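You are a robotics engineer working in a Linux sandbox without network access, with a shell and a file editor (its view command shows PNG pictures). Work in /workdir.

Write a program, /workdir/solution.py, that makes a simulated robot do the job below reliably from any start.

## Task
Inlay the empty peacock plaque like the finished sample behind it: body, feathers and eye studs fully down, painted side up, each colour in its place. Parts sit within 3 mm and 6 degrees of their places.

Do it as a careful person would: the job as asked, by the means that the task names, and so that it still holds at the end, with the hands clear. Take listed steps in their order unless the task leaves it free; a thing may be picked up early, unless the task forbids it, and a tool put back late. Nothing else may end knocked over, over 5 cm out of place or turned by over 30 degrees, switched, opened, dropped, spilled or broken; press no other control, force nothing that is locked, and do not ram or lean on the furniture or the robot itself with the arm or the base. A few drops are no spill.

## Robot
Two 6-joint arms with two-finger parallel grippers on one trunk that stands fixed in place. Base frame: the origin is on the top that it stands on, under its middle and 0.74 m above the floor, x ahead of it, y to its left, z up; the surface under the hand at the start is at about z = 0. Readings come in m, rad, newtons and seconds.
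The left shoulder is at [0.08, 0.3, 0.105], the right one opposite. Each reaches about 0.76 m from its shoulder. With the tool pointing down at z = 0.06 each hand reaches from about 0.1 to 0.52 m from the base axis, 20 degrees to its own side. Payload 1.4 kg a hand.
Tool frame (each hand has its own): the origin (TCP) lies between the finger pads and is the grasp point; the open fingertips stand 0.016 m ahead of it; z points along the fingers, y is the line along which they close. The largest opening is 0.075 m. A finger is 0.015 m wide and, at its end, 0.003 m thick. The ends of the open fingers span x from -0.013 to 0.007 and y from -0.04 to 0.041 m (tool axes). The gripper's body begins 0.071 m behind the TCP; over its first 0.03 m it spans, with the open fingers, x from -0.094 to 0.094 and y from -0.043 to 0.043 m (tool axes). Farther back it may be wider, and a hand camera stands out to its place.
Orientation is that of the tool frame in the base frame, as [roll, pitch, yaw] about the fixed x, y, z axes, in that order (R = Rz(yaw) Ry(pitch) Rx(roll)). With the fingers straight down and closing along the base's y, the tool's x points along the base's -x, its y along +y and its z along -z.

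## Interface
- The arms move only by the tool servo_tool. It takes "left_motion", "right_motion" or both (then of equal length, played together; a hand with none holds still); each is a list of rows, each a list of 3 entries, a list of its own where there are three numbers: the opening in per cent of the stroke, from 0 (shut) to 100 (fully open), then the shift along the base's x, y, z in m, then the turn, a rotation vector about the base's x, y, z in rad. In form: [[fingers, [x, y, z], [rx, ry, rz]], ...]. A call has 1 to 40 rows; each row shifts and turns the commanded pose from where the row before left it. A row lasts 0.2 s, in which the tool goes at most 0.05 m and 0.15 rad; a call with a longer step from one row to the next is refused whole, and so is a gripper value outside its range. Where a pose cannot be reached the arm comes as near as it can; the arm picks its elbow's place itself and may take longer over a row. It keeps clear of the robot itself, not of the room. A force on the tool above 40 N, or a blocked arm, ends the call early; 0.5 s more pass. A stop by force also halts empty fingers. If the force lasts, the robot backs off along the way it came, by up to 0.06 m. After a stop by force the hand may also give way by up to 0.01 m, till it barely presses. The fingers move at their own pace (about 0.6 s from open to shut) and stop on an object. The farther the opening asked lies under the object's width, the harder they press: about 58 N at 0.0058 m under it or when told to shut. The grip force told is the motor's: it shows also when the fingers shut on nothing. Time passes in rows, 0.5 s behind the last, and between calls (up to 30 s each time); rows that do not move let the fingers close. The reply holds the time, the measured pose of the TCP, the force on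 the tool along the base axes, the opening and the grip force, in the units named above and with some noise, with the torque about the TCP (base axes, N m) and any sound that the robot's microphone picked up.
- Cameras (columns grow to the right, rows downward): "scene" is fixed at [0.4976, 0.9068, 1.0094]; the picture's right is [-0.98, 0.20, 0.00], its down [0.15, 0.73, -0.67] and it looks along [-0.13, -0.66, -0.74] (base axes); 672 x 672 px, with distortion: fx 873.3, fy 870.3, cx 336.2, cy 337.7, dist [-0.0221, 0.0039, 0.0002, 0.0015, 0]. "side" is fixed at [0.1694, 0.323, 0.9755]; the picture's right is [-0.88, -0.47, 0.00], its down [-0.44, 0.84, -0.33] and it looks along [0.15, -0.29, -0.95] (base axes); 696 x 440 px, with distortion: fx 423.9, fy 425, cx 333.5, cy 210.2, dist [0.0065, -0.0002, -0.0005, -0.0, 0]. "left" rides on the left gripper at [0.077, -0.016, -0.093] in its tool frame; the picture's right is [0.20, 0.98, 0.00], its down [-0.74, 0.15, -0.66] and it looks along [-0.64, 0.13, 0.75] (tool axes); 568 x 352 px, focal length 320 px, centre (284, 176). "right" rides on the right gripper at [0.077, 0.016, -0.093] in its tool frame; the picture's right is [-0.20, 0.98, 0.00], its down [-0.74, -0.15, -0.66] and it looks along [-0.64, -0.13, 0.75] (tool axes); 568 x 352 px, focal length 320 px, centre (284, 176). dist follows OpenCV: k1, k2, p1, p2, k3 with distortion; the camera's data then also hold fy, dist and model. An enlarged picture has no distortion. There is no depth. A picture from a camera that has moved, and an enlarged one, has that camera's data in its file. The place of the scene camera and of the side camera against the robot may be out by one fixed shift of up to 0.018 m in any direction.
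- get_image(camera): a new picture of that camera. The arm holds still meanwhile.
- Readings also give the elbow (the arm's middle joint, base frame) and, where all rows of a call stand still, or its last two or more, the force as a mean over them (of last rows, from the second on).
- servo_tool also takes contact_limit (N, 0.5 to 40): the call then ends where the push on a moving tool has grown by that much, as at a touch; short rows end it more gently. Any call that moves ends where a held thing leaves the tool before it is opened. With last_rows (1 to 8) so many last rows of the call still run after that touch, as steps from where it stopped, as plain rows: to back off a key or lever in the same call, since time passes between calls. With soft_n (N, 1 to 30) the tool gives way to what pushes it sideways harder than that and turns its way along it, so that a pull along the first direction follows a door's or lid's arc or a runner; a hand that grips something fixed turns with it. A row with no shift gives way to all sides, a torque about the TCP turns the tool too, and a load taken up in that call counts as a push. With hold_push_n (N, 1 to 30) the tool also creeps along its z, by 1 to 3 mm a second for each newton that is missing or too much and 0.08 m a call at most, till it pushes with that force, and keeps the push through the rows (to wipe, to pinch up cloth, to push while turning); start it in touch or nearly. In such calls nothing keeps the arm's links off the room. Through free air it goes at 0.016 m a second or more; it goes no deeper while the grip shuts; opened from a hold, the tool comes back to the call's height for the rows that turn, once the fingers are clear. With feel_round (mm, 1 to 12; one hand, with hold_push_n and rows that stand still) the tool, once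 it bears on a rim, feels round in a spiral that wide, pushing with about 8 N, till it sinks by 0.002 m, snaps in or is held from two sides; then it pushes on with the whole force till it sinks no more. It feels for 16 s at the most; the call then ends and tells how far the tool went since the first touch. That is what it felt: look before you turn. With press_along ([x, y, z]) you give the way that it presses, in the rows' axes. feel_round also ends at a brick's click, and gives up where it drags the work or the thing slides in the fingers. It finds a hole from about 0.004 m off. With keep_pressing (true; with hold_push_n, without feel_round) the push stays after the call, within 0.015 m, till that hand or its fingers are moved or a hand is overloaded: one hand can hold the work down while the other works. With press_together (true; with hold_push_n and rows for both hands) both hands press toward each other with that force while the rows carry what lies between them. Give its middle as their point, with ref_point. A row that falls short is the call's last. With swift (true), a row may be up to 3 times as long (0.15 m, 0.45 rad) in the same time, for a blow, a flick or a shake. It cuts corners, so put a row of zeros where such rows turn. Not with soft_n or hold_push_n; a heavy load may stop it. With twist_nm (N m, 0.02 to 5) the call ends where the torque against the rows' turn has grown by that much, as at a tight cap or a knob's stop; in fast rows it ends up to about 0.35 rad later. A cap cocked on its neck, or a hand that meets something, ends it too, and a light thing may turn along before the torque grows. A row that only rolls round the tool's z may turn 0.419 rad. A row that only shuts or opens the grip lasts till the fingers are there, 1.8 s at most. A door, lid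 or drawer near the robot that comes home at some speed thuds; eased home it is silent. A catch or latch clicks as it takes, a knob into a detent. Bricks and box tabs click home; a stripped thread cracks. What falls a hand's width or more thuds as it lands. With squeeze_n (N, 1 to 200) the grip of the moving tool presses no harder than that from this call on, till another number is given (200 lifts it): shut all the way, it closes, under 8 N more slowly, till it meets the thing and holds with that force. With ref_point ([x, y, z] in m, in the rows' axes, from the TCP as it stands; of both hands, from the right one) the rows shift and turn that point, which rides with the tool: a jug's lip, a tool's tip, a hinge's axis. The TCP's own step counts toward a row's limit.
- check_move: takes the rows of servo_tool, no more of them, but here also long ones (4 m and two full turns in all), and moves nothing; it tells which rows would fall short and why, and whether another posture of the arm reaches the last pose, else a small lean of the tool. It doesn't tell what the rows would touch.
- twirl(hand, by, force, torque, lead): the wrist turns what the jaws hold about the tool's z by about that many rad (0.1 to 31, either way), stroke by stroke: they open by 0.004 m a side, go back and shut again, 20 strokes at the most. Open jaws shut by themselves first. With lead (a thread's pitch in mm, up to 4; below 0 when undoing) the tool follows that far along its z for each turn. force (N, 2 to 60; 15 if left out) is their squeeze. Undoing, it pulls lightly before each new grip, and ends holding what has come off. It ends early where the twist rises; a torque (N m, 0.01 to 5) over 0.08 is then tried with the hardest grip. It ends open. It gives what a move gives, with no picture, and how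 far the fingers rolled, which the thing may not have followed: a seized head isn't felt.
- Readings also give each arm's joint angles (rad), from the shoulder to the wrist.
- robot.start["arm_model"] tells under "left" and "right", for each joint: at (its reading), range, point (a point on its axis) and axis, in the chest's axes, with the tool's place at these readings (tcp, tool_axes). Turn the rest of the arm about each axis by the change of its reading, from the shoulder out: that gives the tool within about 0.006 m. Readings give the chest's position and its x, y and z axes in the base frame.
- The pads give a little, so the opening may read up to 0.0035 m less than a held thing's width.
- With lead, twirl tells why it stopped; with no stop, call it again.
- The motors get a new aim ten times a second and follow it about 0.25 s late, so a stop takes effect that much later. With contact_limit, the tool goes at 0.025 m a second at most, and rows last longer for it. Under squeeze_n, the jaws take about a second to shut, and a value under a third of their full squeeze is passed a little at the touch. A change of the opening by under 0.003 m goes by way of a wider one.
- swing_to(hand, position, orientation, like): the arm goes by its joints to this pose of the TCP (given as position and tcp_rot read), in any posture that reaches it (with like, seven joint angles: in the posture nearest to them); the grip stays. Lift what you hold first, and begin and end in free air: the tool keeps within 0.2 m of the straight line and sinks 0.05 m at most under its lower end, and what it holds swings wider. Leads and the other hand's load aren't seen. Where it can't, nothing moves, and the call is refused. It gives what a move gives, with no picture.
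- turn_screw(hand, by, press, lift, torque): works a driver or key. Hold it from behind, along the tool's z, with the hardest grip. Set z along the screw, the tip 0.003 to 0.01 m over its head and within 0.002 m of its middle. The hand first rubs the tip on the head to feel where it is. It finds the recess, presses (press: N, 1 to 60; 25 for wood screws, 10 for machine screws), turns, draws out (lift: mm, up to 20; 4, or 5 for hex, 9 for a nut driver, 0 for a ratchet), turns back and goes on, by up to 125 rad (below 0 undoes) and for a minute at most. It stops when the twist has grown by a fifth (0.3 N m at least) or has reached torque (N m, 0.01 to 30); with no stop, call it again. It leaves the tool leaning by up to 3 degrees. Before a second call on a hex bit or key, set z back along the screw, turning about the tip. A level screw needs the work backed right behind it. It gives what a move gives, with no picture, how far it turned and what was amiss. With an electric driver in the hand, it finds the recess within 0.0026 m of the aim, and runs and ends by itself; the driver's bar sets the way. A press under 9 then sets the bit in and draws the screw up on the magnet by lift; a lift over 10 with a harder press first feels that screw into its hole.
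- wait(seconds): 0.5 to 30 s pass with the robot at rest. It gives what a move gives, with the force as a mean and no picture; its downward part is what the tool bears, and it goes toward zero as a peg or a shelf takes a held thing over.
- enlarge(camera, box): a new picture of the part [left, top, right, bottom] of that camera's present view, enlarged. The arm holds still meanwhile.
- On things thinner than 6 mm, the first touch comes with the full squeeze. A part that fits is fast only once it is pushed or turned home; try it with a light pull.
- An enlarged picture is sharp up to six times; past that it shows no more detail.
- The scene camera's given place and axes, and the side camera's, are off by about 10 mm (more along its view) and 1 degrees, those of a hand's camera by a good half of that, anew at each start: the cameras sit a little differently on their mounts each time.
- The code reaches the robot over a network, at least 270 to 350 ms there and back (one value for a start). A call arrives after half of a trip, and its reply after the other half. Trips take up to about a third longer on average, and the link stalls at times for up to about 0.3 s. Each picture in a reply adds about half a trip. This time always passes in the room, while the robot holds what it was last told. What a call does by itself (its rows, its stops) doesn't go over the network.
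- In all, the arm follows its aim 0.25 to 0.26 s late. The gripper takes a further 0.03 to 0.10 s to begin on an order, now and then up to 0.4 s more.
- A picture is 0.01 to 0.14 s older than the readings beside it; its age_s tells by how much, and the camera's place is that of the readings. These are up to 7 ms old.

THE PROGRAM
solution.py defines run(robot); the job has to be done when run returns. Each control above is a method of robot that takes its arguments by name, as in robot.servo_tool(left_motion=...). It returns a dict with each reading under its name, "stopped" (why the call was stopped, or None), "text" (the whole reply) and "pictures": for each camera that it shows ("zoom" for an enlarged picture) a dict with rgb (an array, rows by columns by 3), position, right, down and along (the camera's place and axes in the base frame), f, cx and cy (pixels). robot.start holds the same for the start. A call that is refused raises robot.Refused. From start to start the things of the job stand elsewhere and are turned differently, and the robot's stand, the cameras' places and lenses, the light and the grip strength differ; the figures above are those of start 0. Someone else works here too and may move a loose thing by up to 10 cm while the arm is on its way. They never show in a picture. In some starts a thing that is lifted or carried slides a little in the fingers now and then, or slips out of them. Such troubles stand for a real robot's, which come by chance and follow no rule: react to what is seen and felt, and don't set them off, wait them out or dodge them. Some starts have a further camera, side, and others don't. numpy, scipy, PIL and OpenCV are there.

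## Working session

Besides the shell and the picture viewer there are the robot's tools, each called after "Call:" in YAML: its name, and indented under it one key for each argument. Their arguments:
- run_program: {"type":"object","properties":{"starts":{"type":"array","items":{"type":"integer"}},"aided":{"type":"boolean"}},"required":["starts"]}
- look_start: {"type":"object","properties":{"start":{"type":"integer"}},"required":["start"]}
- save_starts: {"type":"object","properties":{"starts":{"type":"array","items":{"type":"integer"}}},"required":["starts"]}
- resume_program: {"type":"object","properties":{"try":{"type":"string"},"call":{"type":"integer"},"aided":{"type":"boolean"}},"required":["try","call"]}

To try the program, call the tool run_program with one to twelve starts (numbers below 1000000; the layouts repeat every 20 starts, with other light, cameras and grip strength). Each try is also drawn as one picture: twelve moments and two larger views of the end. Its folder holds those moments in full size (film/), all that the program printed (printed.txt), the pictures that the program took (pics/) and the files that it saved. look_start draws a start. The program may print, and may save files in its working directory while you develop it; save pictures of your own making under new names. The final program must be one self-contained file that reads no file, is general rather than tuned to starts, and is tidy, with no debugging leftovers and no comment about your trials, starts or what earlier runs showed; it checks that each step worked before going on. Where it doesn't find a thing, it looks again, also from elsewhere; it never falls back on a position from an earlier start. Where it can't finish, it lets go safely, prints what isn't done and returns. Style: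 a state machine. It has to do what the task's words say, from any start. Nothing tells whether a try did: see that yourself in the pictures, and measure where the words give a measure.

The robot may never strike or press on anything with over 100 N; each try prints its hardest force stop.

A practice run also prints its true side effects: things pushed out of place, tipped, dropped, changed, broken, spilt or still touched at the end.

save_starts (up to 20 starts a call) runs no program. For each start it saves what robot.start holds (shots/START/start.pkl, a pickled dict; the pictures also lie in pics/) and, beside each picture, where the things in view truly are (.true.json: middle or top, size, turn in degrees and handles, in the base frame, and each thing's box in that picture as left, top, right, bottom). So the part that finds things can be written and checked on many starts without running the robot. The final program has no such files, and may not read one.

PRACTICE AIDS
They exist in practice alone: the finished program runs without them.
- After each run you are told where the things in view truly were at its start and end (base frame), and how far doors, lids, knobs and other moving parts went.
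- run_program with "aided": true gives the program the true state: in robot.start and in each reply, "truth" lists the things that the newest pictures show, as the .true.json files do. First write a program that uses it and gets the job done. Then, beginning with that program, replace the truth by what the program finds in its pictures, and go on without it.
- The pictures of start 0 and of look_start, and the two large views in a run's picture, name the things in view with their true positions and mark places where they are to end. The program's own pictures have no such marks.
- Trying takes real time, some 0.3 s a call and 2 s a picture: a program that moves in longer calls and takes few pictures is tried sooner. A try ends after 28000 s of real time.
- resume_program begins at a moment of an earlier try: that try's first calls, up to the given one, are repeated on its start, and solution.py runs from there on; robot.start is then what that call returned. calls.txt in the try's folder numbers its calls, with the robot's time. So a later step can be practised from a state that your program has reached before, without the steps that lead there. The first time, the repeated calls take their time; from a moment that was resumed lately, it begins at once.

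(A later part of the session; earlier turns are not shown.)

```bash
cd /workdir && sed -n 1,520p solution.py
```

```text
"""Inlay the peacock plaque like the finished sample behind it.

The hand cameras do all the seeing. Known outlines are fitted to their pictures: first the
plaque and the fingers, which calibrates each arm, then the sample and the loose parts. Each
part is carried to its place (by way of the table where one grip cannot reach both ends),
lined up by sight, lowered, released and checked. `Job` at the end is the state machine.

Lengths are in metres, angles in radians, and poses are 4 x 4 matrices.
"""
import copy
import math
from collections import Counter
from dataclasses import dataclass, replace
from enum import Enum, auto
from functools import cached_property
from itertools import product

import cv2
import numpy as np
from scipy.optimize import least_squares
from scipy.spatial.transform import Rotation

MM = 1e-3
DEG = math.pi / 180
inv = np.linalg.inv
norm = np.linalg.norm


# ---------------------------------------------------------------------------------- poses

def shift(x=0.0, y=0.0, z=0.0):
    """Translation; arrays give a stack of poses."""
    x, y, z = np.broadcast_arrays(x, y, z)
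    pose = np.tile(np.eye(4), x.shape + (1, 1))
    pose[..., :3, 3] = np.stack([x, y, z], -1)
    return pose


def turn(axis, angle):
    """Rotation about the axis "x", "y" or "z"; an array gives a stack of poses."""
    i, j = {"x": (1, 2), "y": (2, 0), "z": (0, 1)}[axis]
    pose = np.tile(np.eye(4), np.shape(angle) + (1, 1))
    pose[..., i, i] = pose[..., j, j] = np.cos(angle)
    pose[..., j, i] = np.sin(angle)
    pose[..., i, j] = -np.sin(angle)
    return pose


def pose_of(vector):
    """Pose from a translation followed by a rotation vector."""
    vector = np.asarray(vector, float)
    pose = shift(*np.moveaxis(vector[..., :3], -1, 0))
    pose[..., :3, :3] = Rotation.from_rotvec(vector[..., 3:]).as_matrix()
    return pose


def vector_of(pose):
    return np.concatenate([pose[..., :3, 3], Rotation.from_matrix(pose[..., :3, :3]).as_rotvec()], -1)


def apply(pose, points):
    return points @ np.swapaxes(pose[..., :3, :3], -1, -2) + (
        pose[..., None, :3, 3] if pose.ndim > 2 else pose[:3, 3])


def change(start, end):
    """Shift and rotation vector, in base axes, that lead from one pose to another."""
    spin = Rotation.from_matrix(end[..., :3, :3] @ np.swapaxes(start[..., :3, :3], -1, -2))
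    return np.concatenate([end[..., :3, 3] - start[..., :3, 3], spin.as_rotvec()], -1)


def between(start, end, share):
    return start @ pose_of(np.multiply.outer(share, vector_of(inv(start) @ end)))


def unit(vectors):
    return vectors / np.maximum(norm(vectors, axis=-1, keepdims=True), 1e-12)


def heading(pose):
    return math.atan2(pose[1, 0] - pose[0, 1], pose[0, 0] + pose[1, 1])


def lean(pose):
    """Angle between the pose's z axis and the vertical."""
    return np.arccos(np.clip(pose[..., 2, 2], -1, 1))


def ramp(value, zero, one):
    return np.clip((value - zero) / (one - zero), 0, 1)


def grid(*axes):
    return [a.ravel() for a in np.meshgrid(*axes, indexing="ij")]


# --------------------------------------------------------------------------------- shapes

def circle(radius, sides=24):
    angles = np.arange(sides) * 2 * math.pi / sides
    return radius * np.c_[np.cos(angles), np.sin(angles)]


def inset(loop, distance):
    """A counter-clockwise loop with every side moved inward."""
    along = unit(np.roll(loop, -1, 0) - loop)
    after = np.c_[-along[:, 1], along[:, 0]]
    before = np.roll(after, 1, 0)
    return loop + distance * (after + before) / (1 + (after * before).sum(1))[:, None]


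def rectangle(x0, x1, y0, y1):
    return np.array([[x0, y0], [x1, y0], [x1, y1], [x0, y1]], float)


def signed_distance(mask):
    """Cells from the mask's border, negative inside it."""
    return cv2.distanceTransform(1 - mask, cv2.DIST_L2, 5) - cv2.distanceTransform(mask, cv2.DIST_L2, 5)


def at_height(loop, z):
    return np.c_[loop, np.full(len(loop), z)]


class Solid:
    """Flat-faced shape skinned over stacks of rings, with its edges sampled for fitting.

    Rings run counter-clockwise about z (clockwise for holes) and are stacked upward. A stack
    of one ring is a painted outline, seen from above only.
    """

    def __init__(self, stacks, spacing):
        self.faces, edges = [], []
        for stack in map(np.array, stacks):
            following = np.roll(stack, -1, 1)
            up = np.tile([0.0, 0.0, 1.0], (1, stack.shape[1], 1))
            if len(stack) == 1:
                edges.append((stack, following, up, unit(np.cross(following - stack, up)), True))
                continue
            sides = unit(np.cross(following[1:] - stack[:-1], stack[1:] - following[:-1]))
            normals = np.concatenate([-up, sides, up])
            edges.append((stack, following, normals[:-1], normals[1:], False))
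            edges.append((stack[:-1], stack[1:], np.roll(sides, 1, 1), sides, False))
            quads = np.stack([stack[:-1], following[:-1], following[1:], stack[1:]], 2)
            self.faces.extend(quads.reshape(-1, 4, 3))
        samples = []
        for *columns, painted in edges:
            for start, end, first, second in zip(*(c.reshape(-1, 3) for c in columns)):
                count = max(1, round(norm(end - start) / spacing) - 1)
                for share in np.arange(1, count + 1) / (count + 1):
                    samples.append([*(start + share * (end - start)), *unit(end - start),
                                    *first, *second, painted])
        samples = np.array(samples)
        self.points, self.tangents, self.first, self.second = np.split(samples[:, :12], 4, 1)
        self.painted = samples[:, 12] > 0
        self.faces = np.array(self.faces)

    def edges(self, eye):
        """Edge samples facing the eye: points, tangents, outward ways, and which are outline."""
        sight = unit(eye - self.points)
        first, second = (sight * self.first).sum(1), (sight * self.second).sum(1)
        sharp = (np.abs((self.first * self.second).sum(1)) < 0.3) | (np.abs(self.first - self.second)[:, 2] > 0.5)
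        outline = np.where(self.painted, first > 0.1, first * second < 0)
        crease = ~self.painted & sharp & (np.minimum(first, second) > 0.1)
        outward = np.where(self.painted[:, None], self.second, self.first + self.second)
        keep = (outline | crease) & ~self.hides(self.points, eye, -0.9 * MM)
        return self.points[keep], self.tangents[keep], outward[keep], outline[keep]

    def hides(self, points, eye, margin):
        return np.zeros(len(points), bool)


class Prism(Solid):
    """An outline with holes, standing on z = 0. A profile of insets and heights can bevel its walls."""

    def __init__(self, loops, height, profile=None):
        self.loops, self.height = loops, height
        self.radius = norm(loops[0], axis=1).max() + 5 * MM
        super().__init__([[at_height(inset(loop, step), z) for step, z in profile or [(0, 0), (0, height)]]
                          for loop in loops], max(1.6 * MM, self.radius / 50))
        self.cell = max(0.25 * MM, self.radius / 400)
        solid = np.zeros((int(2 * self.radius / self.cell),) * 2, np.uint8)
        cv2.fillPoly(solid, [np.int32(np.round((loop + self.radius) / self.cell * 16)) for loop in loops],
                     1, shift=4)
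        self.field = self.cell * signed_distance(solid)
        self.centre = np.array([*(loops[0].min(0) + loops[0].max(0)) / 2, height / 2])
        self.corners = np.vstack([at_height(loops[0], z) for z in (0, height)])

    def outside(self, points):
        """Distance of points from the outline in plan, negative within it."""
        places = (points[..., :2] + self.radius) / self.cell
        within = np.clip(places, 0, len(self.field) - 1)
        cells = np.int32(within + 0.5)
        return self.field[cells[..., 1], cells[..., 0]] + self.cell * norm(places - within, axis=-1)

    def distance(self, points):
        beside = self.outside(points)
        beyond = np.abs(points[..., 2] - self.height / 2) - self.height / 2
        return np.where(np.minimum(beside, beyond) > 0, np.hypot(beside, beyond), np.maximum(beside, beyond))

    def hides(self, points, eye, margin):
        """Which points the prism, grown by the margin, screens from the eye."""
        way = unit(eye - points)
        rise = np.where(np.abs(way[:, 2]) < 1e-6, 1e-6, way[:, 2])
        low, high = (-margin - points[:, 2]) / rise, (self.height + margin - points[:, 2]) / rise
        nearest = ((self.centre - points) * way).sum(1)
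        enter = np.maximum(np.minimum(low, high), np.maximum(nearest - self.radius - self.height, 0))
        leave = np.minimum(np.maximum(low, high), nearest + self.radius + self.height)
        steps = enter[:, None] + (leave - enter)[:, None] * np.linspace(0, 1, 16)
        inside = self.outside(points[:, None] + steps[..., None] * way[:, None]) < margin
        return (leave > enter) & inside.any(1)


PLAY = 1.15 * MM           # between a part and its pocket
POCKET_DEPTH = 8 * MM
PLAQUE_TOP = 28 * MM       # above the table
EYE_RADIUS = 113.2 * MM    # from the middle of the fan to a feather's hole

# The plaque's frame lies in its top face at the middle of the fan, with x toward the fan's crown.
_HALF_POCKET = np.array([[56.08, -6.83], [105.07, -20.6], [117.46, -21.6], [131.87, -16.94],
                         [142.2, -7.63], [145.46, 0]]) * MM - [EYE_RADIUS, 0]
FEATHER_POCKET = np.vstack([_HALF_POCKET, (_HALF_POCKET * [1, -1])[-2::-1]])
BODY_POCKET = np.array([[54.8, 24.07], [48.33, 7.07], [31.4, 7.07], [9.34, 23.1], [-9.4, 23.1],
                        [-24.16, 12.57], [-24.16, -12.57], [-9.4, -23.1], [9.34, -23.1], [29.37, -9.08],
                        [57.4, -9.08], [67.13, -2.56], [67.13, 8.33]]) * MM
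FEATHER_SEATS = turn("z", np.array([80, 48, 16, -16, -48, -80]) * DEG) @ shift(EYE_RADIUS, 0, -POCKET_DEPTH)
BODY_SEAT = shift(-28 * MM, 0, -POCKET_DEPTH)
_FAN = 156.86 * MM * turn("z", np.arange(-84, 85, 12) * DEG)[:, :2, 0]
PLAQUE_LOOPS = [at_height(np.vstack([_FAN, [[-62.72 * MM, 0.156], [-62.72 * MM, -0.156]]]), 0)] + [
    apply(seat, at_height(pocket[::-1], POCKET_DEPTH))
    for seat, pocket in [(BODY_SEAT, BODY_POCKET)] + [(s, FEATHER_POCKET) for s in FEATHER_SEATS]]
SAMPLE_STANCE = shift(0, 0, 0.074) @ turn("y", -62 * DEG)

PLAQUE = Solid([[loop] for loop in PLAQUE_LOOPS], 2.5 * MM)
PLAQUE_FACE = Prism([loop[:, :2] for loop in PLAQUE_LOOPS], POCKET_DEPTH)
JIG = Prism([rectangle(-0.08, 0.174, -0.175, 0.175)], 19 * MM)
_WALL = [(0, 0.8 * MM), (0, 20 * MM)]
BODY = Prism([inset(BODY_POCKET, PLAY)], 20 * MM, _WALL)
FEATHER = Prism([inset(FEATHER_POCKET, PLAY), circle(11.1 * MM, 36)[::-1]], 20 * MM, _WALL)
STUD = Prism([circle(10 * MM, 36)], 32 * MM, [(1 * MM, 0), (0, 1 * MM), (0, 31 * MM), (1 * MM, 32 * MM)])
END_FOR_END = shift(0, 0, STUD.height) @ turn("y", math.pi)

# Points on the plain paint of a part's top, and the ways in which a part can lie on the table.
TOP_SPOTS = {FEATHER: at_height(circle(15 * MM, 12) + [3 * MM, 0], FEATHER.height + 0.5 * MM),
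             STUD: at_height(circle(7.5 * MM, 12), STUD.height + 0.5 * MM)}
_HEADINGS = turn("z", np.arange(0, 360, 15) * DEG)
RESTS = {BODY: _HEADINGS, FEATHER: _HEADINGS,
         STUD: np.concatenate([_HEADINGS[:1], _HEADINGS[:12] @ shift(0, 0, 10 * MM) @ turn("y", 90 * DEG)])}

STUD_LEANS = np.concatenate([_HEADINGS[::2] @ shift(0, 0, 5 * MM) @ turn("y", tilt * DEG) for tilt in (25, 55)])

# Sections of a finger in the tool frame: z, least and greatest x, inner and outer face.
FINGER = np.array([[-64.4, -94, 7, 4, 27], [-53.3, -65.3, 6.9, 3.1, 24.2], [-12.4, -28.2, 6.8, 0.5, 7.1],
                   [1.5, -16.6, 6.5, 0, 4.9], [15.6, -4.4, 6.2, 0, 2.6]]) * MM


def finger_rings(gap):
    """Ring stacks of both fingers at the given opening."""
    rings = np.array([[[x0, y0, z], [x1, y0, z], [x1, y1, z], [x0, y1, z]] for z, x0, x1, y0, y1 in FINGER])
    rings[..., 1] += gap / 2
    return [rings, rings[:, ::-1] * [1, -1, 1]]


# ----------------------------------------------------------------------------- kinematics

STROKE = 75 * MM
JOINT_LOW = np.array([-2.58, -1.53, -1.08, -3.1, -1.53, -2.05])
JOINT_HIGH = np.array([2.58, 2.05, 1.48, -0.035, 1.53, 2.05])
STIFFNESS = np.array([80, 80, 80, 20, 20, 10])     # of the joints, in N m per radian
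UPPER_ARM, FOREARM, WRIST_DROP = 0.264, (0.245, 0.06), 0.074
WRIST_TO_TCP = shift(0.044, 0, 0.1663)
POINTING_DOWN = turn("y", math.pi)


class Kinematics:
    """One arm's chain and hand camera, with the calibration that corrects their readings.

    Joints are counted from the posture with the upper arm upright and the tool pointing down.
    """

    def __init__(self, side):
        self.side = side
        self.foot = np.array([0.06, 0.3 * side, 0.105])
        self.told_mount = np.array([[0.2030 * side, -0.7386, -0.6428, 0.0774],
                                    [0.9792, 0.1531 * side, 0.1333 * side, -0.016 * side],
                                    [0.0, -0.6565, 0.7543, -0.0931], [0, 0, 0, 1]])
        self.told_mount = pose_of(vector_of(self.told_mount))
        self.offsets = np.zeros(6)
        self.mount = self.told_mount

    def links(self, joints):
        """Frames of the shoulder, the elbow, the wrist's two bends and the tool."""
        q = np.moveaxis(np.asarray(joints, float), -1, 0)
        shoulder = shift(*self.foot) @ turn("z", q[0]) @ shift(0.02) @ turn("y", q[1])
        elbow = shoulder @ shift(0, 0, UPPER_ARM) @ turn("y", q[2])
        pitch = elbow @ shift(FOREARM[0], 0, FOREARM[1]) @ turn("y", q[3])
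        swing = pitch @ shift(0, 0, -WRIST_DROP) @ turn("x", q[4])
        return shoulder, elbow, pitch, swing, swing @ turn("z", q[5]) @ POINTING_DOWN @ WRIST_TO_TCP

    def tool(self, joints):
        return self.links(joints)[-1]

    def joints(self, tool):
        """Elbow-up joint angles for tool poses; NaN where the arm is too short."""
        wrist = tool @ inv(WRIST_TO_TCP)
        x, y, z = np.moveaxis(wrist[..., :3, 3] - self.foot, -1, 0)
        bearing = np.arctan2(y, x)
        local = turn("z", -bearing) @ wrist
        swing = np.arcsin(np.clip(local[..., 1, 2], -1, 1))
        pitch = np.arctan2(-local[..., 0, 2], -local[..., 2, 2])
        out = np.hypot(x, y) - 0.02 + WRIST_DROP * np.sin(pitch)
        up = z + WRIST_DROP * np.cos(pitch)
        forearm = math.hypot(*FOREARM)
        cosine = (out ** 2 + up ** 2 - UPPER_ARM ** 2 - forearm ** 2) / (2 * UPPER_ARM * forearm)
        bend = np.arccos(np.where(np.abs(cosine) <= 1, cosine, np.nan))
        shoulder = np.arctan2(out, up) - np.arctan2(forearm * np.sin(bend), UPPER_ARM + forearm * np.cos(bend))
        elbow = bend - math.atan2(*FOREARM)
        rest = turn("x", -swing) @ turn("y", -pitch) @ local @ POINTING_DOWN
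        roll = np.arctan2(rest[..., 1, 0], rest[..., 0, 0])
        return np.stack([bearing, shoulder, elbow, pitch - shoulder - elbow, swing, roll], -1)

    def give(self, joints):
        """Shift and turn with which the tool yields to a vertical force, per metre that it sinks."""
        tool = self.tool(joints)
        levers = (self.tool(joints + 1e-4 * np.eye(6))[:, 2, 3] - tool[2, 3]) / 1e-4
        yielded = change(tool, self.tool(joints - levers / STIFFNESS))
        return yielded / -yielded[2]

    def slack(self, joints):
        """Least distance of any joint from its stop, as it stands or as it is read; negative if beyond."""
        both = np.stack([joints, joints - self.offsets])
        room = np.minimum(both - JOINT_LOW, JOINT_HIGH - both).min(0).min(-1)
        return np.nan_to_num(room, nan=-1.0)


# --------------------------------------------------------------------------------- vision

# Hue range in degrees, saturation range and least brightness of each paint, after white balance.
PAINTS = {
    "green": (88, 150, 0.33, 1.1, 0.04), "teal": (153, 193, 0.48, 1.1, 0.04),
    "blue": (214, 242, 0.50, 1.1, 0.04), "purple": (250, 328, 0.28, 1.1, 0.04),
    "pink": (332, 362, 0.36, 0.78, 0.08), "orange": (12, 31, 0.68, 1.1, 0.08),
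    "yellow": (35, 58, 0.62, 1.1, 0.08), "cream": (29, 62, 0.14, 0.46, 0.33),
    "table": (178, 222, 0.06, 0.46, 0.08), "dark": (-60, 420, -0.1, 1.1, -0.1),
}
FEATHER_PAINTS = ("green", "teal", "purple")
STUD_PAINTS = ("pink", "orange", "yellow")
SHAPE_OF = {"blue": BODY, **dict.fromkeys(FEATHER_PAINTS, FEATHER), **dict.fromkeys(STUD_PAINTS, STUD)}
CREAM, GREY = np.array([1.11, 1.0, 0.81]), np.array([1.05, 1.0, 0.94])     # tints of the plaque and the fingers
CLIPPED = 250
GAMMA = 2.2
PICTURE, FOCAL = np.array([568, 352]), 320.0     # of a hand camera, in pixels


def sample(image, pixels, beyond=0.0):
    """Interpolated values of an image at pixel positions."""
    count = pixels.size // 2
    table = np.zeros((count // 256 + 1, 256, 2), np.float32)
    table.reshape(-1, 2)[:count] = pixels.reshape(-1, 2)
    values = cv2.remap(image, table, None, cv2.INTER_LINEAR, borderValue=(beyond,) * 3)
    return values.reshape((-1,) + image.shape[2:])[:count].reshape(pixels.shape[:-1] + image.shape[2:])


class View:
    """A hand camera's picture, placed by the arm's present calibration."""

    def __init__(self, arm, picture, gap):
        self.arm, self.gap = arm, gap
        self.rgb = np.asarray(picture["rgb"])
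        self.size = np.array(self.rgb.shape[1::-1])
        self.focal = picture["f"]
        self.middle = np.array([picture["cx"], picture["cy"]]) - 0.5
        told = shift(*picture["position"])
        told[:3, :3] = np.c_[picture["right"], picture["down"], picture["along"]]
        self.reading = arm.joints(pose_of(vector_of(told)) @ inv(arm.told_mount))
        self.scale = self.focal / FOCAL
        self.robot = np.zeros((0, 4))
        self.refresh()

    def refresh(self):
        """Take up a changed calibration."""
        self.tool = self.arm.tool(self.reading + self.arm.offsets)
        self.place(self.tool @ self.arm.mount)
        self.paints = {}
        for name in ("hsv", "light", "blocked"):
            self.__dict__.pop(name, None)

    def place(self, pose):
        self.pose, self.from_base, self.eye = pose, inv(pose), pose[:3, 3]

    def project(self, points):
        local = apply(self.from_base, points)
        pixels = local[..., :2] / np.maximum(local[..., 2:], 5 * MM) * self.focal + self.middle
        return np.clip(pixels, -8000, 8000)

    def relative(self, fit):
        return replace(fit, pose=self.from_base @ fit.pose)

    def point_at(self, pixel, z):
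        """Where the ray through a pixel meets the level z, or None."""
        ray = self.pose[:3, :3] @ [*(pixel - self.middle) / self.focal, 1]
        return self.eye + ray * (z - self.eye[2]) / ray[2] if ray[2] < -0.15 else None

    @cached_property
    def light(self):
        return cv2.GaussianBlur(np.float32(self.rgb / 255) ** GAMMA, (0, 0), 0.8)

    @cached_property
    def hsv(self):
        """The balanced colours; overexposed pixels are taken to be at least as warm as the plaque."""
        balanced = self.rgb * np.float32(self.arm.white / 255)
        red, green, blue = np.moveaxis(balanced, -1, 0)
        np.maximum(red, CREAM[0] * green, out=red, where=self.rgb[..., 0] > CLIPPED, casting="unsafe")
        np.minimum(blue, CREAM[2] * green, out=blue, where=self.rgb[..., :2].min(2) > CLIPPED, casting="unsafe")
        return cv2.cvtColor(cv2.GaussianBlur(balanced, (0, 0), 0.8), cv2.COLOR_RGB2HSV)

    def tints(self, mask):
        """The colours of the well exposed pixels in a mask, relative to their green."""
        pixels = self.rgb[(mask > 0.5) & (self.rgb.max(2) <= CLIPPED)] + 0.5
        return pixels / pixels[:, 1:2]

    def paint(self, name):
        """How surely each pixel shows the paint, from 0 to 1."""
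        if name not in self.paints:
            hue, saturation, value = np.moveaxis(self.hsv, -1, 0)
            first, last, pale, deep, dim = PAINTS[name]
            off = np.abs((hue - (first + last) / 2 + 180) % 360 - 180) - (last - first) / 2
            sure = (ramp(off, 3, -3) * ramp(saturation, pale - 0.05, pale + 0.05)
                    * ramp(saturation, deep + 0.05, deep - 0.05) * ramp(value, dim - 0.02, dim + 0.02))
            self.paints[name] = np.float32(sure * ramp(value, 0.42, 0.32) if name == "dark" else sure)
        return self.paints[name]

    def finger_mask(self):
        mask = np.zeros(self.rgb.shape[:2], np.float32)
        for rings in finger_rings(self.gap):
            pixels = np.int32(self.project(apply(self.tool, rings)))
            for pair in zip(pixels, pixels[1:]):
                cv2.fillConvexPoly(mask, cv2.convexHull(np.vstack(pair)), 1)
        return mask

    @cached_property
    def blocked(self):
        """1 where the fingers or the arms may be in the way."""
        mask = self.finger_mask()
        for ball in self.robot:
            depth = apply(self.from_base, ball[:3])[2]
            if depth > ball[3]:
                radius = 1.2 * self.focal * ball[3] / depth
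                cv2.circle(mask, tuple(map(int, self.project(ball[:3]))), int(radius), 1, -1)
        width = 2 * int(self.scale * (2 if self.arm.calibrated else 24)) + 1
        return cv2.dilate(mask, cv2.getStructuringElement(cv2.MORPH_ELLIPSE, (width, width)))

    def sees(self, points):
        return sample(self.blocked, self.project(points), 1.0) < 0.5

    def silhouette(self, shape, pose, border):
        """A prism's silhouette as a small mask, and the pixel at which the mask begins."""
        pixels = np.clip(self.project(apply(pose, shape.corners)), -self.size, 2 * self.size)
        corner = np.floor(pixels.min(0)) - border
        mask = np.zeros(np.int32(pixels.max(0) - corner + border + 1)[::-1], np.uint8)
        fine = lambda points: np.int32((self.project(apply(pose, points)) - corner) * 16)
        for z in (0, shape.height):
            cv2.fillPoly(mask, [fine(at_height(loop, z)) for loop in shape.loops], 1, shift=4)
        for face in fine(shape.faces):
            cv2.fillConvexPoly(mask, face, 1, shift=4)
        return mask, corner


def hidden(view, points, others, margin):
    """Which points the other shapes, given with their poses, screen from the camera."""
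    screened = np.zeros(len(points), bool)
    for shape, pose in others:
        screened |= shape.hides(apply(inv(pose), points), apply(inv(pose), view.eye), margin)
    return screened


def unhidden(view, points, others, margin):
    return points[~hidden(view, points, others, margin)]


@dataclass
class Fit:
    """A fitted pose, its covariance in its own axes, and how well the edges bear it out."""

    pose: np.ndarray
    covariance: np.ndarray
    support: float
    count: int

    @property
    def good(self):
        return self.support > 0.55 and self.count >= 25


def find_edges(view, shape, paint, pose, others, reach):
    """Search across the shape's visible edges, reach pixels either way, for their places in the view.

    A wide search goes by the paint's border, a narrow one by the sharpest change of colour.
    Returns the model points, the pixels found, the normals and which searches succeeded.
    """
    points, tangents, outward, outline = shape.edges(apply(inv(pose), view.eye))
    world = apply(pose, points)
    keep = view.sees(world) & (outline | (reach <= 4))
    keep[keep] = ~hidden(view, world[keep], others, 1.2 * MM)
    points, world, outline = points[keep], world[keep], outline[keep]
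    if not len(points):
        return points, np.zeros((0, 2)), np.zeros((0, 2)), np.zeros(0, bool)
    pixels = view.project(world)
    along = unit(view.project(apply(pose, points + 0.1 * MM * tangents[keep])) - pixels)
    normals = np.c_[along[:, 1], -along[:, 0]]
    normals *= np.where(((view.project(apply(pose, points + 0.1 * MM * outward[keep])) - pixels)
                         * normals).sum(1) < 0, -1, 1)[:, None]
    step, band = (reach / 12, 4) if reach > 4 else (0.5, 5)
    offsets = np.arange(-round(reach / step) - band, round(reach / step) + band + 1) * step
    lines = pixels[:, None] + offsets[:, None] * normals[:, None]
    total = np.cumsum(sample(view.paint(paint), lines), 1)
    inner = (total[:, band:-band] - total[:, :-2 * band]) / band
    if reach > 4:
        strength, least = inner - (total[:, 2 * band:] - total[:, band:-band]) / band, 0.35
    else:
```

```bash
cd /workdir && cp solution.py final_030.py && sed -n 520,1100p solution.py
```

```text
    else:
        light = sum(sample(view.light, lines + k * along[:, None]) for k in (-1.5, 0, 1.5)) / 3
        change = light[:, band + 1:-band + 1] - light[:, band - 1:-band - 1]
        change /= GAMMA * (light.mean(1, keepdims=True) + 0.002) ** (1 - 1 / GAMMA)
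        strength, least = norm(change, axis=-1), 0.012
    offsets = offsets[band:-band]
    favour = np.exp(-0.5 * (offsets / reach) ** 2) * (1 if reach > 4 else 0.3 + inner)
    best = np.clip((strength * favour).argmax(1), 1, len(offsets) - 2)
    rows = np.arange(len(best))
    before, peak, after = (strength[rows, best + k] for k in (-1, 0, 1))
    nudge = np.clip(0.5 * (before - after) / np.minimum(before - 2 * peak + after, -1e-6), -1, 1)
    found = pixels + (offsets[best] + step * (nudge + 0.5 * (reach > 4)))[:, None] * normals
    valid = (peak > least) & (sample(view.blocked, found, 1.0) < 0.5)
    if reach <= 4:
        within = found[:, None] - np.array([1.2, 2.7, 4 * view.scale])[:, None] * normals[:, None]
        valid &= sample(view.paint(paint), within).max(1) > 0.2
    return points, found, normals, valid


def fit_pose(views, shape, paint, pose, spread, others=(), reach=20, attached=()):
    """Fit a shape's pose to its edges in the views.

    spread is the uncertainty of the given pose along and about its own axes, others are the
    shapes and poses that may hide it, and reach is how many plain pixels it may be off.
    attached holds the shape, paint, pose and others of each further thing that moves with it.
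    """
    start, prior = pose, np.diag(np.asarray(spread, float) ** -2)
    pieces = [(shape, paint, pose, others), *attached]
    widest = reach * max(view.scale for view in views)
    reaches = [r for r in widest * 0.72 ** np.arange(12) if r > 4.5] + [4, 4, 3, 2.5]
    for reach in reaches:
        edges = []
        for view, (shape, paint, origin, others) in product(views, pieces):
            place = inv(start) @ origin
            points, *rest = find_edges(view, shape, paint, pose @ place, others, reach)
            edges.append((view, apply(place, points), *rest))
        for _ in range(3):
            information, misses = prior.copy(), []
            pull = prior @ vector_of(inv(start) @ pose)
            for view, points, found, normals, valid in edges:
                points, found, normals = points[valid], found[valid], normals[valid]
                to_camera = view.from_base @ pose
                local = apply(to_camera, points)
                depth = np.maximum(local[:, 2:], 5 * MM)
                miss = ((local[:, :2] / depth * view.focal + view.middle - found) * normals).sum(1)
                slope = np.c_[normals, -(normals * local[:, :2] / depth).sum(1)] * view.focal / depth
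                slope = slope @ to_camera[:3, :3]
                jacobian = np.c_[slope, np.cross(points, slope)]
                width = 0.25 * reach
                weight = 1 / (1 + (miss / width) ** 2) / (2 * width) ** 2
                information += jacobian.T @ (jacobian * weight[:, None])
                pull += jacobian.T @ (weight * miss)
                misses.append(miss)
            pose = pose @ pose_of(-np.linalg.solve(information, pull))
    count = int((np.abs(np.concatenate(misses)) < 1.3).sum())
    return Fit(pose, inv(information), count / max(1, sum(len(points) for _, points, *_ in edges)), count)


# -------------------------------------------------------------------------------- finding

SEATED_SPREAD = np.array([1 * MM, 1 * MM, 5 * MM, 3 * DEG, 3 * DEG, 1 * DEG])
IN_HAND_SPREAD = np.array([2.5 * MM, 0.6 * MM, 2.5 * MM, 1.5 * DEG, 4 * DEG, 3 * DEG])     # in the tool's axes
SLIDING = np.array([2, 1, 2, 1, 2, 1])     # widens that in the ways in which a part can slide between the fingers
SLIDES = [shift(0, 0, z) @ turn("y", pitch) for z, pitch in product([0, 6 * MM], np.arange(-2, 3) * 0.25)]


@dataclass(eq=False)
class Part:
    """A body, feather or stud: where it was last seen, and the seat that it fills, if any."""

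    paint: str
    pose: np.ndarray
    quality: float = 0         # of the sighting
    askew: bool = False        # it may not lie flat on the table
    oriented: bool = False     # a stud's top has been told from its base
    staged: bool = False       # the robot has put it on a free place of the table
    seat: object = None
    setbacks: float = 0

    @property
    def given_up(self):
        return self.setbacks >= 8 and self.seat is None

    @property
    def shape(self):
        return SHAPE_OF[self.paint]

    @property
    def middle(self):
        return apply(self.pose, self.shape.centre)


def plan_view(view, values, frame, half, cell):
    """A picture's values laid out on a square of the frame's xy plane, with 0 where it is unseen."""
    ticks = np.arange(-round(half / cell), round(half / cell) + 1) * cell
    x, y = np.meshgrid(ticks, ticks)
    pixels = view.project(apply(frame, np.stack([x, y, 0 * x], -1)))
    return sample(values * (1 - view.blocked), pixels)


def match_outline(plan, loops, cell, rim, headings):
    """The pose in a plan at which the filled loops best cover its positive cells, and the score."""
    half = round((max(norm(loop[:, :2], axis=1).max() for loop in loops) + rim) / cell)
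    plan = cv2.copyMakeBorder(plan, half, half, half, half, cv2.BORDER_CONSTANT, value=0)
    brush = cv2.getStructuringElement(cv2.MORPH_ELLIPSE, (2 * round(rim / cell) + 1,) * 2)
    best = -np.inf, None
    for angle in headings:
        filled = np.zeros((2 * half + 1,) * 2, np.float32)
        turned = [loop[:, :2] @ turn("z", angle)[:2, :2].T / cell + half for loop in loops]
        cv2.fillPoly(filled, [np.int32(np.round(loop * 16)) for loop in turned], 1, shift=4)
        template = 2 * filled - cv2.dilate(filled, brush)
        scores = cv2.matchTemplate(plan, template, cv2.TM_CCORR) / np.abs(template).sum()
        _, score, _, place = cv2.minMaxLoc(scores)
        if score > best[0]:
            best = score, shift(*(np.array(place) - len(scores) // 2) * cell) @ turn("z", angle)
    return best


def find_plaque(view, guess, within):
    """Fit the plaque, which may lie that far from the guess, to a picture of a roughly known camera."""
    plan = plan_view(view, 2 * view.paint("cream") - 1, guess, 0.17 + within, 3 * MM)
    _, pose = match_outline(plan, PLAQUE_LOOPS, 3 * MM, 15 * MM, np.arange(-15, 16, 3) * DEG)
    return fit_pose([view], PLAQUE, "cream", guess @ pose, [0.02] * 3 + [4 * DEG] * 3, reach=20)


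def is_plaque(fit):
    return fit.good and fit.count > 180 and lean(fit.pose) < 12 * DEG and abs(fit.pose[2, 3] - PLAQUE_TOP) < 0.045


def fit_fingers(views):
    """The tool's pose in the camera's frame, from pictures taken at one opening.

    The dark fingers stand still while the background changes, so they stand out in the
    brightest value of each pixel.
    """
    view = copy.copy(views[0])
    view.rgb = np.max([other.rgb for other in views], 0)
    view.refresh()
    view.blocked = np.zeros(view.rgb.shape[:2], np.float32)
    view.blocked[-60:] = 1
    fingers = Solid([rings[1:] for rings in finger_rings(view.gap)], 1.2 * MM)
    fit = fit_pose([view], fingers, "dark", view.tool, [4 * MM] * 3 + [1 * DEG] * 3, reach=10)
    return view.relative(fit)


def whitening(covariance, shift_noise, turn_noise):
    """Matrix that scales a pose error to units of its uncertainty."""
    floor = np.diag([shift_noise ** 2] * 3 + [turn_noise ** 2] * 3)
    return inv(np.linalg.cholesky(covariance + floor))


def calibrate(arms, sightings, fingers, plaque):
    """Solve for the arms' joint offsets and camera mounts, and for the level plaque's pose.

    sightings holds (view, fit of the plaque in the camera's frame), and fingers maps an arm to
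    the fit of its tool in the camera's frame. Returns the plaque and each sighting's error.
    """
    spread = np.array([2, 0.7, 1, 3, 3, 2]) * DEG, np.array([6 * MM] * 3 + [0.6 * DEG] * 3)
    spread = np.tile(np.concatenate(spread), len(arms))
    scales = [whitening(fit.covariance, 0.6 * MM, 0.15 * DEG) for _, fit in sightings]

    def adopt(values):
        for arm, own in zip(arms, values[3:].reshape(-1, 12)):
            arm.offsets, arm.mount = own[:6], arm.told_mount @ pose_of(own[6:])
        return plaque @ shift(*values[:2]) @ turn("z", values[2])

    def errors(values):
        place = adopt(values)
        cameras = [view.arm.tool(view.reading + view.arm.offsets) @ view.arm.mount for view, _ in sightings]
        seen = [scale @ vector_of(inv(camera @ fit.pose) @ place)
                for camera, (_, fit), scale in zip(cameras, sightings, scales)]
        held = [whitening(fit.covariance, 0.4 * MM, 0.3 * DEG) @ vector_of(inv(arm.mount @ fit.pose))
                for arm, fit in fingers.items()]
        return np.concatenate(seen + held + [values[3:] / spread])

    result = least_squares(errors, np.zeros(3 + len(spread)), loss="soft_l1", f_scale=2, x_scale=0.01)
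    misses = errors(result.x)[:6 * len(sightings)].reshape(-1, 6)
    return adopt(result.x), norm(misses, axis=1)


def inlay_of(plaque):
    """Shapes and poses of all parts of a finished plaque."""
    seats = plaque @ FEATHER_SEATS
    return [(BODY, plaque @ BODY_SEAT)] + [(shape, seat) for shape in (FEATHER, STUD) for seat in seats]


def find_sample(view, plaque):
    """Fit the finished plaque that leans on its stand behind the empty one."""
    guesses = []
    for behind, swivel in zip(*grid(np.arange(0.2, 0.36, 0.025), np.array([-12, 0, 12]) * DEG)):
        frame = plaque @ shift(behind, 0.04) @ turn("z", swivel) @ SAMPLE_STANCE
        plan = plan_view(view, 2 * view.paint("cream") - 1, frame, 0.3, 4 * MM)
        score, pose = match_outline(plan, PLAQUE_LOOPS, 4 * MM, 12 * MM, [0.0])
        guesses.append((score, frame @ pose))
    guesses.sort(key=lambda guess: -guess[0])
    fits = [fit_pose([view], PLAQUE, "cream", pose, [0.02] * 3 + [8 * DEG] * 3, inlay_of(pose), 14)
            for _, pose in guesses[:3]]
    return max(fits, key=lambda fit: fit.count)


def paint_share(view, paint, points):
    """How much of the points that the view sees shows the paint, and how many those are."""
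    seen = view.sees(points)
    return float(sample(view.paint(paint), view.project(points))[seen].sum() / max(1, seen.sum())), int(seen.sum())


def read_sample(view, pose):
    """Votes for the paint of the feather and of the stud in each of the sample's seats."""
    inlay = inlay_of(pose)
    votes = np.zeros((2, len(FEATHER_SEATS), 3))
    for kind, (shape, paints) in enumerate([(FEATHER, FEATHER_PAINTS), (STUD, STUD_PAINTS)]):
        for index, seat in enumerate(pose @ FEATHER_SEATS):
            points = unhidden(view, apply(seat, TOP_SPOTS[shape]), [(s, p) for s, p in inlay if s is STUD], 0)
            for choice, paint in enumerate(paints):
                share, count = paint_share(view, paint, points)
                votes[kind, index, choice] = share * count / len(TOP_SPOTS[shape])
    return votes


def guess_poses(view, shape, paint, pixel, rests):
    """The resting poses whose silhouettes best match the paint around a pixel, best first."""
    evidence = (2 * view.paint(paint) - 1) * (1 - view.blocked)
    brush = np.ones((2 * int(2 * view.scale) + 3,) * 2, np.uint8)
    guesses = []
    for rest in rests:
        middle = apply(rest, shape.centre)
        place = view.point_at(pixel, middle[2])
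        if place is None:
            continue
        mask, corner = view.silhouette(shape, shift(*(place - middle)) @ rest, len(brush))
        template = np.float32(2.0 * mask - cv2.dilate(mask, brush))
        slack = max(4, min(mask.shape) // 3)
        x, y = np.meshgrid(*(np.arange(-slack, size + slack) for size in mask.shape[::-1]))
        scores = cv2.matchTemplate(sample(evidence, np.stack([x, y], -1) + corner), template, cv2.TM_CCORR)
        _, score, _, best = cv2.minMaxLoc(scores)
        place = view.point_at(pixel + np.array(best) - slack, middle[2])
        if place is not None:
            guesses.append((score / np.abs(template).sum(), shift(*(place - middle)) @ rest))
    return sorted(guesses, key=lambda guess: -guess[0])


def resting_spread(shape, pose, slide, spin, askew=False):
    """Uncertainty, in its own axes, of a part that lies on the table, or askew on other things."""
    upright = np.abs(pose[2, :3]) > 0.7
    turns = np.where(upright | askew, spin, 0.6 * DEG)
    if shape is STUD:
        turns[2] = 0.01 * DEG
    return np.concatenate([np.where(upright & (not askew), 1.5 * MM, slide), turns])


def blobs(mask):
    """Areas and middles of the patches in a mask."""
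    closed = cv2.morphologyEx(np.uint8(mask), cv2.MORPH_CLOSE, np.ones((3, 3)))
    _, _, stats, centres = cv2.connectedComponentsWithStats(closed)
    return [(area, pixel) for area, pixel in zip(stats[1:, cv2.CC_STAT_AREA], centres[1:]) if area >= 60]


def fit_blob(view, paint, area, pixel, others, level, askew):
    """Rated candidates for a part that shows as this patch of paint and rests about at that level."""
    shape = SHAPE_OF[paint]
    place = view.point_at(pixel, level + shape.height / 2)
    if place is None or not in_good_sight(view, place):
        return []
    size = area * (apply(view.from_base, place)[2] / view.focal) ** 2 / (2 * shape.radius * shape.height)
    around = [(other, pose) for other, pose in others
              if askew or other is not shape or norm(apply(pose, shape.centre) - place) > 0.6 * shape.radius + 0.01]
    if not 0.2 < size < 4 or hidden(view, place[None], around, 0)[0]:
        return []
    rests = np.concatenate([RESTS[shape], STUD_LEANS]) if askew and shape is STUD else RESTS[shape]
    guesses = guess_poses(view, shape, paint, pixel, shift(0, 0, level) @ rests)
    poses = [pose for rank, (score, pose) in enumerate(guesses)
             if rank < 3 and score > max(0.25, guesses[0][0] - 0.1) or shape is STUD and lean(pose) < 0.1]
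    rated = []
    for pose in poses:
        spread = resting_spread(shape, pose, 6 * MM, 12 * DEG, askew)
        fit = fit_pose([view], shape, paint, pose, spread, around, 12 if askew else 6)
        share = agreement(view, shape, paint, fit.pose, around) if fit.good else 0
        if share > 0.55:
            pose, eye = with_eye_on_top(view, paint, fit.pose)
            rating = share * fit.support + 0.8 * (eye is True) + 0.2 * (lean(pose) < 0.1)
            rated.append((rating, Part(paint, pose, rating * fit.count, askew, eye is not None)))
    return rated


def detect_parts(view, paint, others):
    """The parts of one paint that lie in view on the table."""
    rated = [fit_blob(view, paint, area, pixel, others, 0.0, False)
             for area, pixel in blobs(view.paint(paint) * (1 - view.blocked) > 0.5)]
    parts = [max(tries, key=lambda pair: pair[0])[1] for tries in rated if tries]
    return [part for part in parts if has_table_around(view, part, others)]


def has_table_around(view, part, others):
    """Whether bare table shows around a part, as far as the view tells; a printed likeness has none."""
    ring = at_height(circle(part.shape.radius + 0.01) + part.middle[:2], 0)
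    share, count = paint_share(view, "table", unhidden(view, ring, [*others, (part.shape, part.pose)], 2 * MM))
    return share > 0.15 or count < 6


def detect_strays(view, paint, others, known, jig):
    """Parts of one paint that lie on or against the jig, other than those at the known poses."""
    shape = SHAPE_OF[paint]
    mask = np.uint8(view.paint(paint) * (1 - view.blocked) > 0.5)
    for pose in known:
        cv2.fillConvexPoly(mask, cv2.convexHull(np.int32(view.project(apply(pose, 1.1 * shape.corners)))), 0)
    parts = []
    for area, pixel in blobs(mask):
        place = view.point_at(pixel, PLAQUE_TOP)
        if place is not None and JIG.outside(apply(inv(jig), place)) < 0.04:
            tries = [pair for level in (0.008, JIG.height, PLAQUE_TOP, PLAQUE_TOP + 0.012)
                     for pair in fit_blob(view, paint, area, pixel, others, level, True)]
            parts += [max(tries, key=lambda pair: pair[0])[1]] if tries else []
    return parts


def with_eye_on_top(view, paint, pose):
    """A stud's pose, turned end for end if its dot says so, and whether the visible end has the dot.

    The latter is None where the view cannot tell, and for other parts.
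    """
    if SHAPE_OF[paint] is not STUD:
        return pose, None
    facing = unit(view.eye - apply(pose, STUD.centre)) @ pose[:3, 2]
    near, far = (pose, pose @ END_FOR_END) if facing > 0 else (pose @ END_FOR_END, pose)
    dot, ring = apply(near, at_height(circle(1.5 * MM, 6), STUD.height + 0.5 * MM)), apply(near, TOP_SPOTS[STUD])
    share, count = paint_share(view, paint, ring)
    if abs(facing) < 0.3 or count < 6 or share < 0.4 or not view.sees(dot).all():
        return pose, None
    colours = [np.float32(sample(view.rgb, view.project(points[view.sees(points)]))).mean(0) for points in (dot, ring)]
    bluer = np.subtract(*[(blue - red) / (blue + red + 1) for red, _, blue in colours])
    return (near, True) if bluer > 0.3 else (far, False) if bluer < 0.1 else (pose, None)


def fit_in_seat(view, part, seat, depth, others):
    """The best fit of a part in or on the seat at this pose, and whether it lies fully down; or None."""
    base = at_height(part.shape.loops[0], 0)
    rated = []
    guesses = [(seat, 6), (part.pose, 12), (seat @ shift(0, 0, depth / 2), 12), (seat @ shift(0, 0, depth), 18)]
    for pose, reach in guesses:
        fit = fit_pose([view], part.shape, part.paint, pose, SEATED_SPREAD * reach / 6, others, reach)
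        misses = apply(inv(seat) @ fit.pose, base) - base
        down = misses[:, 2].max() < 5 * MM
        if fit.good and not (down and norm(misses[:, :2], axis=1).max() > 3 * MM):
            rated.append((fit.support * fit.count * (1.15 if down else 1), fit, down))
    return max(rated, key=lambda entry: entry[0])[1:] if rated else None


def fit_in_hand(view, part, in_hand):
    """The pose of a held part, which may have slid from its last place in the tool's frame; or None."""
    def rated(guess, spread, reach):
        spread = spread @ np.abs(np.kron(np.eye(2), in_hand[:3, :3]))
        if part.shape is STUD:
            spread[5] = 0.01 * DEG
        fit = fit_pose([view], part.shape, part.paint, view.tool @ guess, spread, (), reach)
        return fit.good and fit.support * agreement(view, part.shape, part.paint, fit.pose), fit.pose

    rating, pose = rated(in_hand, IN_HAND_SPREAD, 10)
    if rating < 0.72:
        slid = [rated(slide @ in_hand, SLIDING * IN_HAND_SPREAD, 20) for slide in SLIDES]
        rating, pose = max([(1.15 * rating, pose)] + slid, key=lambda pair: pair[0])
    return pose if rating > 0.3 else None


def is_gone(view, part, others, shown=1.0):
    """Whether the view shows that share of the part's place well, and none of its paint there."""
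    points = part.middle + np.array(grid(*[[-0.012, 0, 0.012]] * 2, [0, part.shape.height / 2])).T
    share, count = paint_share(view, part.paint, unhidden(view, points, others, 2 * MM))
    return in_good_sight(view, part.middle) and count >= shown * len(points) and share < 0.06


def agreement(view, shape, paint, pose, others=()):
    """Share of the silhouette that shows the paint, less the share of its surroundings that does."""
    width = 2 * int(2 * view.scale) + 3
    mask, corner = view.silhouette(shape, pose, width)
    surroundings = cv2.dilate(mask, np.ones((width, width))) - cv2.dilate(mask, np.ones((3, 3)))
    shares = []
    for zone in (cv2.erode(mask, np.ones((3, 3))), surroundings):
        pixels = np.argwhere(zone)[::3, ::-1] + corner
        rays = unit(np.c_[(pixels - view.middle) / view.focal, np.ones(len(pixels))])
        points = apply(view.pose, rays * norm(apply(pose, shape.centre) - view.eye))
        shares.append(paint_share(view, paint, unhidden(view, points, others, 1 * MM))[0])
    return shares[0] - shares[1]


def in_good_sight(view, place):
    distance = norm(view.eye - place)
    return 0 < place[0] < 0.72 and abs(place[1]) < 0.62 and distance < min(0.5, (view.eye[2] - place[2]) / 0.3)


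# ----------------------------------------------------------------------------- collisions

SLAB = Prism([PLAQUE_LOOPS[0][:, :2]], 17 * MM)
SAMPLE_SLAB = Prism([PLAQUE_LOOPS[0][:, :2]], 0.06)
SAMPLE_STAND = Prism([rectangle(-0.075, 0.09, -0.115, 0.115)], 0.06)
MAST = Prism([circle(0.05)], 0.8)
ARM_FOOT = Prism([circle(0.04)], 0.14)
ARM_PLATE = Prism([rectangle(-0.04, 0.04, -0.102, 0.102)], 3 * MM)
TRUNK = [([-0.03, 0, 0], [-0.03, 0, 1], 0.022), ([-0.03, 0, 0], [-0.03, 0, 0.068], 0.068)] + [
    capsule for y in (-0.3, 0.3) for capsule in [([0.06, y, 0], [0.06, y, 0.098], 0.063),
                                                 ([0.065, y - 0.077, 0.033], [0.065, y + 0.077, 0.033], 0.04)]]
UNKNOWN_HEIGHT = 0.115


def _finger_balls():
    balls = []
    for z in np.array([15.6, 9, 1.5, -5, -13, -23, -34]) * MM:
        x0, x1, y0, y1 = (np.interp(z, FINGER[:, 0], column) for column in FINGER[:, 1:].T)
        balls += [[x, y, z, 0] for x in np.linspace(x0, x1, 2 + int((x1 - x0) / 0.016)) for y in (y0, y1)]
    balls += [[x, 0.013, -0.046, 0.011] for x in (-0.046, -0.024, -0.002)]
    return np.array(balls + [[x, 0.015, -0.062, 0.014] for x in (-0.081, -0.055, -0.03, -0.005)])


FINGER_BALLS = _finger_balls()
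HAND_BALLS = np.array([[x, y, -0.078, 0.017] for x in (-0.08, -0.044, -0.008) for y in (-0.03, 0, 0.03)]
                      + [[-0.044, 0, z, 0.037] for z in (-0.115, -0.145)]
                      + [[x, 0, -0.12, 0.012] for x in (0.0, 0.025, 0.05)])


def hand_balls(arm, gap):
    """Spheres (x, y, z, radius) that stand for the fingers, the gripper and its camera."""
    finger = FINGER_BALLS + [0, gap / 2, 0, 0]
    camera = [*apply(arm.told_mount, np.array([0, 0, -0.011])), 0.022]
    return np.vstack([finger, finger * [1, -1, 1, 1], HAND_BALLS, camera])


def link_balls(links):
    """Spheres along the upper arm, the forearm and the wrist."""
    shoulder, elbow, pitch, swing = (link[..., None, :3, 3] for link in links[:4])
    shares = np.linspace(0.2, 1, 5)[:, None]
    centres = np.concatenate([shoulder + shares * (elbow - shoulder), elbow + shares * (pitch - elbow), swing], -2)
    return np.concatenate([centres, np.full(centres.shape[:-1] + (1,), 0.046)], -1)


def placed(pose, balls):
    centres = apply(pose, balls[:, :3])
    return np.concatenate([centres, np.broadcast_to(balls[:, 3:], centres.shape[:-1] + (1,))], -1)


def ball_gap(first, second):
    """Least distance between two sets of spheres, for each of a stack of sets."""
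    offsets = first[..., :, None, :3] - second[..., None, :, :3]
    return (norm(offsets, axis=-1) - first[..., :, None, 3] - second[..., None, :, 3]).min((-1, -2))


def capsule_gap(balls, start, end, radius):
    """Least distance of a set of spheres from a capsule, for each of a stack of sets and capsules."""
    start, axis = np.asarray(start)[..., None, :], np.subtract(end, start)[..., None, :]
    share = np.clip(((balls[..., :3] - start) * axis).sum(-1) / (axis ** 2).sum(-1), 0, 1)
    return (norm(balls[..., :3] - start - share[..., None] * axis, axis=-1) - balls[..., 3]).min(-1) - radius


def self_gap(arm, joints, gap):
    """How far the hand stays from where the robot, by its readings, refuses to bring it nearer to itself."""
    links = arm.links(joints - arm.offsets)
    hand = placed(links[-1], hand_balls(arm, gap))
    hand[..., -1, 3] -= 9 * MM     # the robot allows its camera less room than it needs among things
    uppers = [(shoulder[..., :3, 3], elbow[..., :3, 3], 0.044)
              for shoulder, elbow, *_ in (links, arm.partner.links(arm.partner.parked))]
    return np.min([capsule_gap(hand, *capsule) for capsule in TRUNK + uppers], 0)


class Clutter:
    """Map of the table. Whatever is neither bare nor a known thing counts as a tall heap."""

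    CELL = 5 * MM
    CORNER = np.array([-0.25, -0.8])

    def __init__(self):
        x, y = np.meshgrid(np.arange(220), np.arange(320))
        self.points = np.stack([x, y, 0 * x], -1) * self.CELL + [*self.CORNER, 0]
        self.known = np.zeros(x.shape, bool)

    def add(self, cells):
        self.known |= cells
        self.__dict__.pop("field", None)

    def explain(self, shape, pose, margin):
        self.add(shape.outside(apply(inv(pose), self.points)) < margin)

    def take(self, view, things):
        """Enter the bare table in a view, and the strips of it that the known things hide."""
        near = norm(self.points - view.eye, axis=-1) < min(0.6, view.eye[2] / 0.3)
        points = self.points[near]
        bare = sample(view.paint("table"), view.project(points)) > 0.5
        near[near] = view.sees(points) & (bare | hidden(view, points, things, 4 * MM))
        self.add(near)

    @cached_property
    def field(self):
        heaps = cv2.morphologyEx(np.uint8(~self.known), cv2.MORPH_OPEN, np.ones((5, 5)))
        return self.CELL * np.clip(signed_distance(heaps), -100, 100)

    def distance(self, points):
        beside = sample(self.field, (points[..., :2] - self.CORNER) / self.CELL, -1.0)
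        flank = (points[..., 2] - 0.035 + 5 * beside) / math.hypot(1, 5)
        return np.maximum.reduce([beside, flank, points[..., 2] - UNKNOWN_HEIGHT])


class Room:
    """Everything that the arms must keep clear of."""

    FAR = 0.04     # clearances are not told apart beyond this

    def __init__(self, arms):
        self.arms = arms
        self.parts = []
        self.clutter = Clutter()
        self.robot = [(MAST, shift(0.01))] + [(shape, shift(*arm.foot[:2])) for arm in arms
                                              for shape in (ARM_FOOT, ARM_PLATE)]
        self.jig = []
        self.sample = [(Prism([rectangle(0.49, 0.8, -0.2, 0.45)], 0.26), shift())]
        for shape, pose in self.robot:
            self.clutter.explain(shape, pose, 0.02)

    def set_plaque(self, plaque):
        self.jig = [(JIG, plaque @ shift(0, 0, -PLAQUE_TOP)), (SLAB, plaque @ shift(0, 0, -SLAB.height))]
        self.clutter.explain(*self.jig[0], 0.015)

    def set_sample(self, pose):
        footing = shift(*pose[:2, 3]) @ turn("z", math.atan2(-pose[0, 1], pose[1, 1]))
        self.sample = [(SAMPLE_SLAB, pose @ shift(0, 0, -0.03)), (SAMPLE_STAND, footing)]
        self.clutter.add((np.abs(apply(inv(footing), self.clutter.points)[..., :2]) < [0.09, 0.17]).all(-1))

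    def things(self, but=()):
        """Shapes and poses of the parts."""
        return [(part.shape, part.pose) for part in self.parts if part not in but]

    def gap(self, balls, but=()):
        """Distance of each sphere from the nearest thing on the table."""
        points, radii = balls[..., :3].reshape(-1, 3), balls[..., 3].ravel()
        gaps = np.minimum(self.clutter.distance(points), 0.71 - points[:, 0]) - radii
        for shape, pose in self.jig + self.sample + self.robot + self.things(but):
            top = apply(pose, shape.corners)[:, 2].max()
            near = np.flatnonzero(points[:, 2] - radii < top + self.FAR)
            local = apply(inv(pose), points[near])
            close = np.abs(local[:, :2]).max(1) - radii[near] < shape.radius + self.FAR
            near = near[close]
            gaps[near] = np.minimum(gaps[near], shape.distance(local[close]) - radii[near])
        return np.minimum(gaps, self.FAR).reshape(balls.shape[:-1])

    def clearance(self, arm, joints, gap, but=(), load=None, with_partner=True):
        """Least distance of the arm, and of the points of its load, from anything, for each posture."""
        joints = np.nan_to_num(joints)
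        links = arm.links(joints)
        balls = [placed(links[-1], hand_balls(arm, gap)), link_balls(links)[..., 4:, :]]
        if load is not None:
            balls.append(placed(links[-1], np.c_[load, np.zeros(len(load))]))
        balls = np.concatenate(balls, -2)
        least = np.minimum(self.gap(balls, but), balls[..., 2] - balls[..., 3]).min(-1)
        least = np.minimum(least, self_gap(arm, joints, gap) + 7 * MM)
        if with_partner:
            least = np.minimum(least, ball_gap(balls[..., ::2, :], arm.partner.balls()) - 0.03)
        return least


# --------------------------------------------------------------------------------- motion

SQUEEZE = 30.0     # newtons
SHAKE = np.outer([1, -0.8, 0.6, -0.4, 0.2, 0, 0], [3 * MM, 3 * MM, 4 * MM, 0.015, 0.015, 0.02])
PARKED = np.array([0.6, -0.45, -0.05, -0.25, 0.0, 0.0])


class Setback(Exception):
    """A step did not work out."""


class Unreachable(Setback):
    """The arm cannot get to a pose."""


class Arm(Kinematics):
    """One arm with its gripper and camera. Every move starts from the latest readings.

    The joints are springs with friction. A dying shake at the end of a move frees them, so that
    the tool comes to rest close to its command; a command beyond an obstacle presses gently.
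    """

    def __init__(self, robot, name, side):
        super().__init__(side)
        self.robot, self.name = robot, name
        self.white, self.calibrated = np.ones(3), False
```

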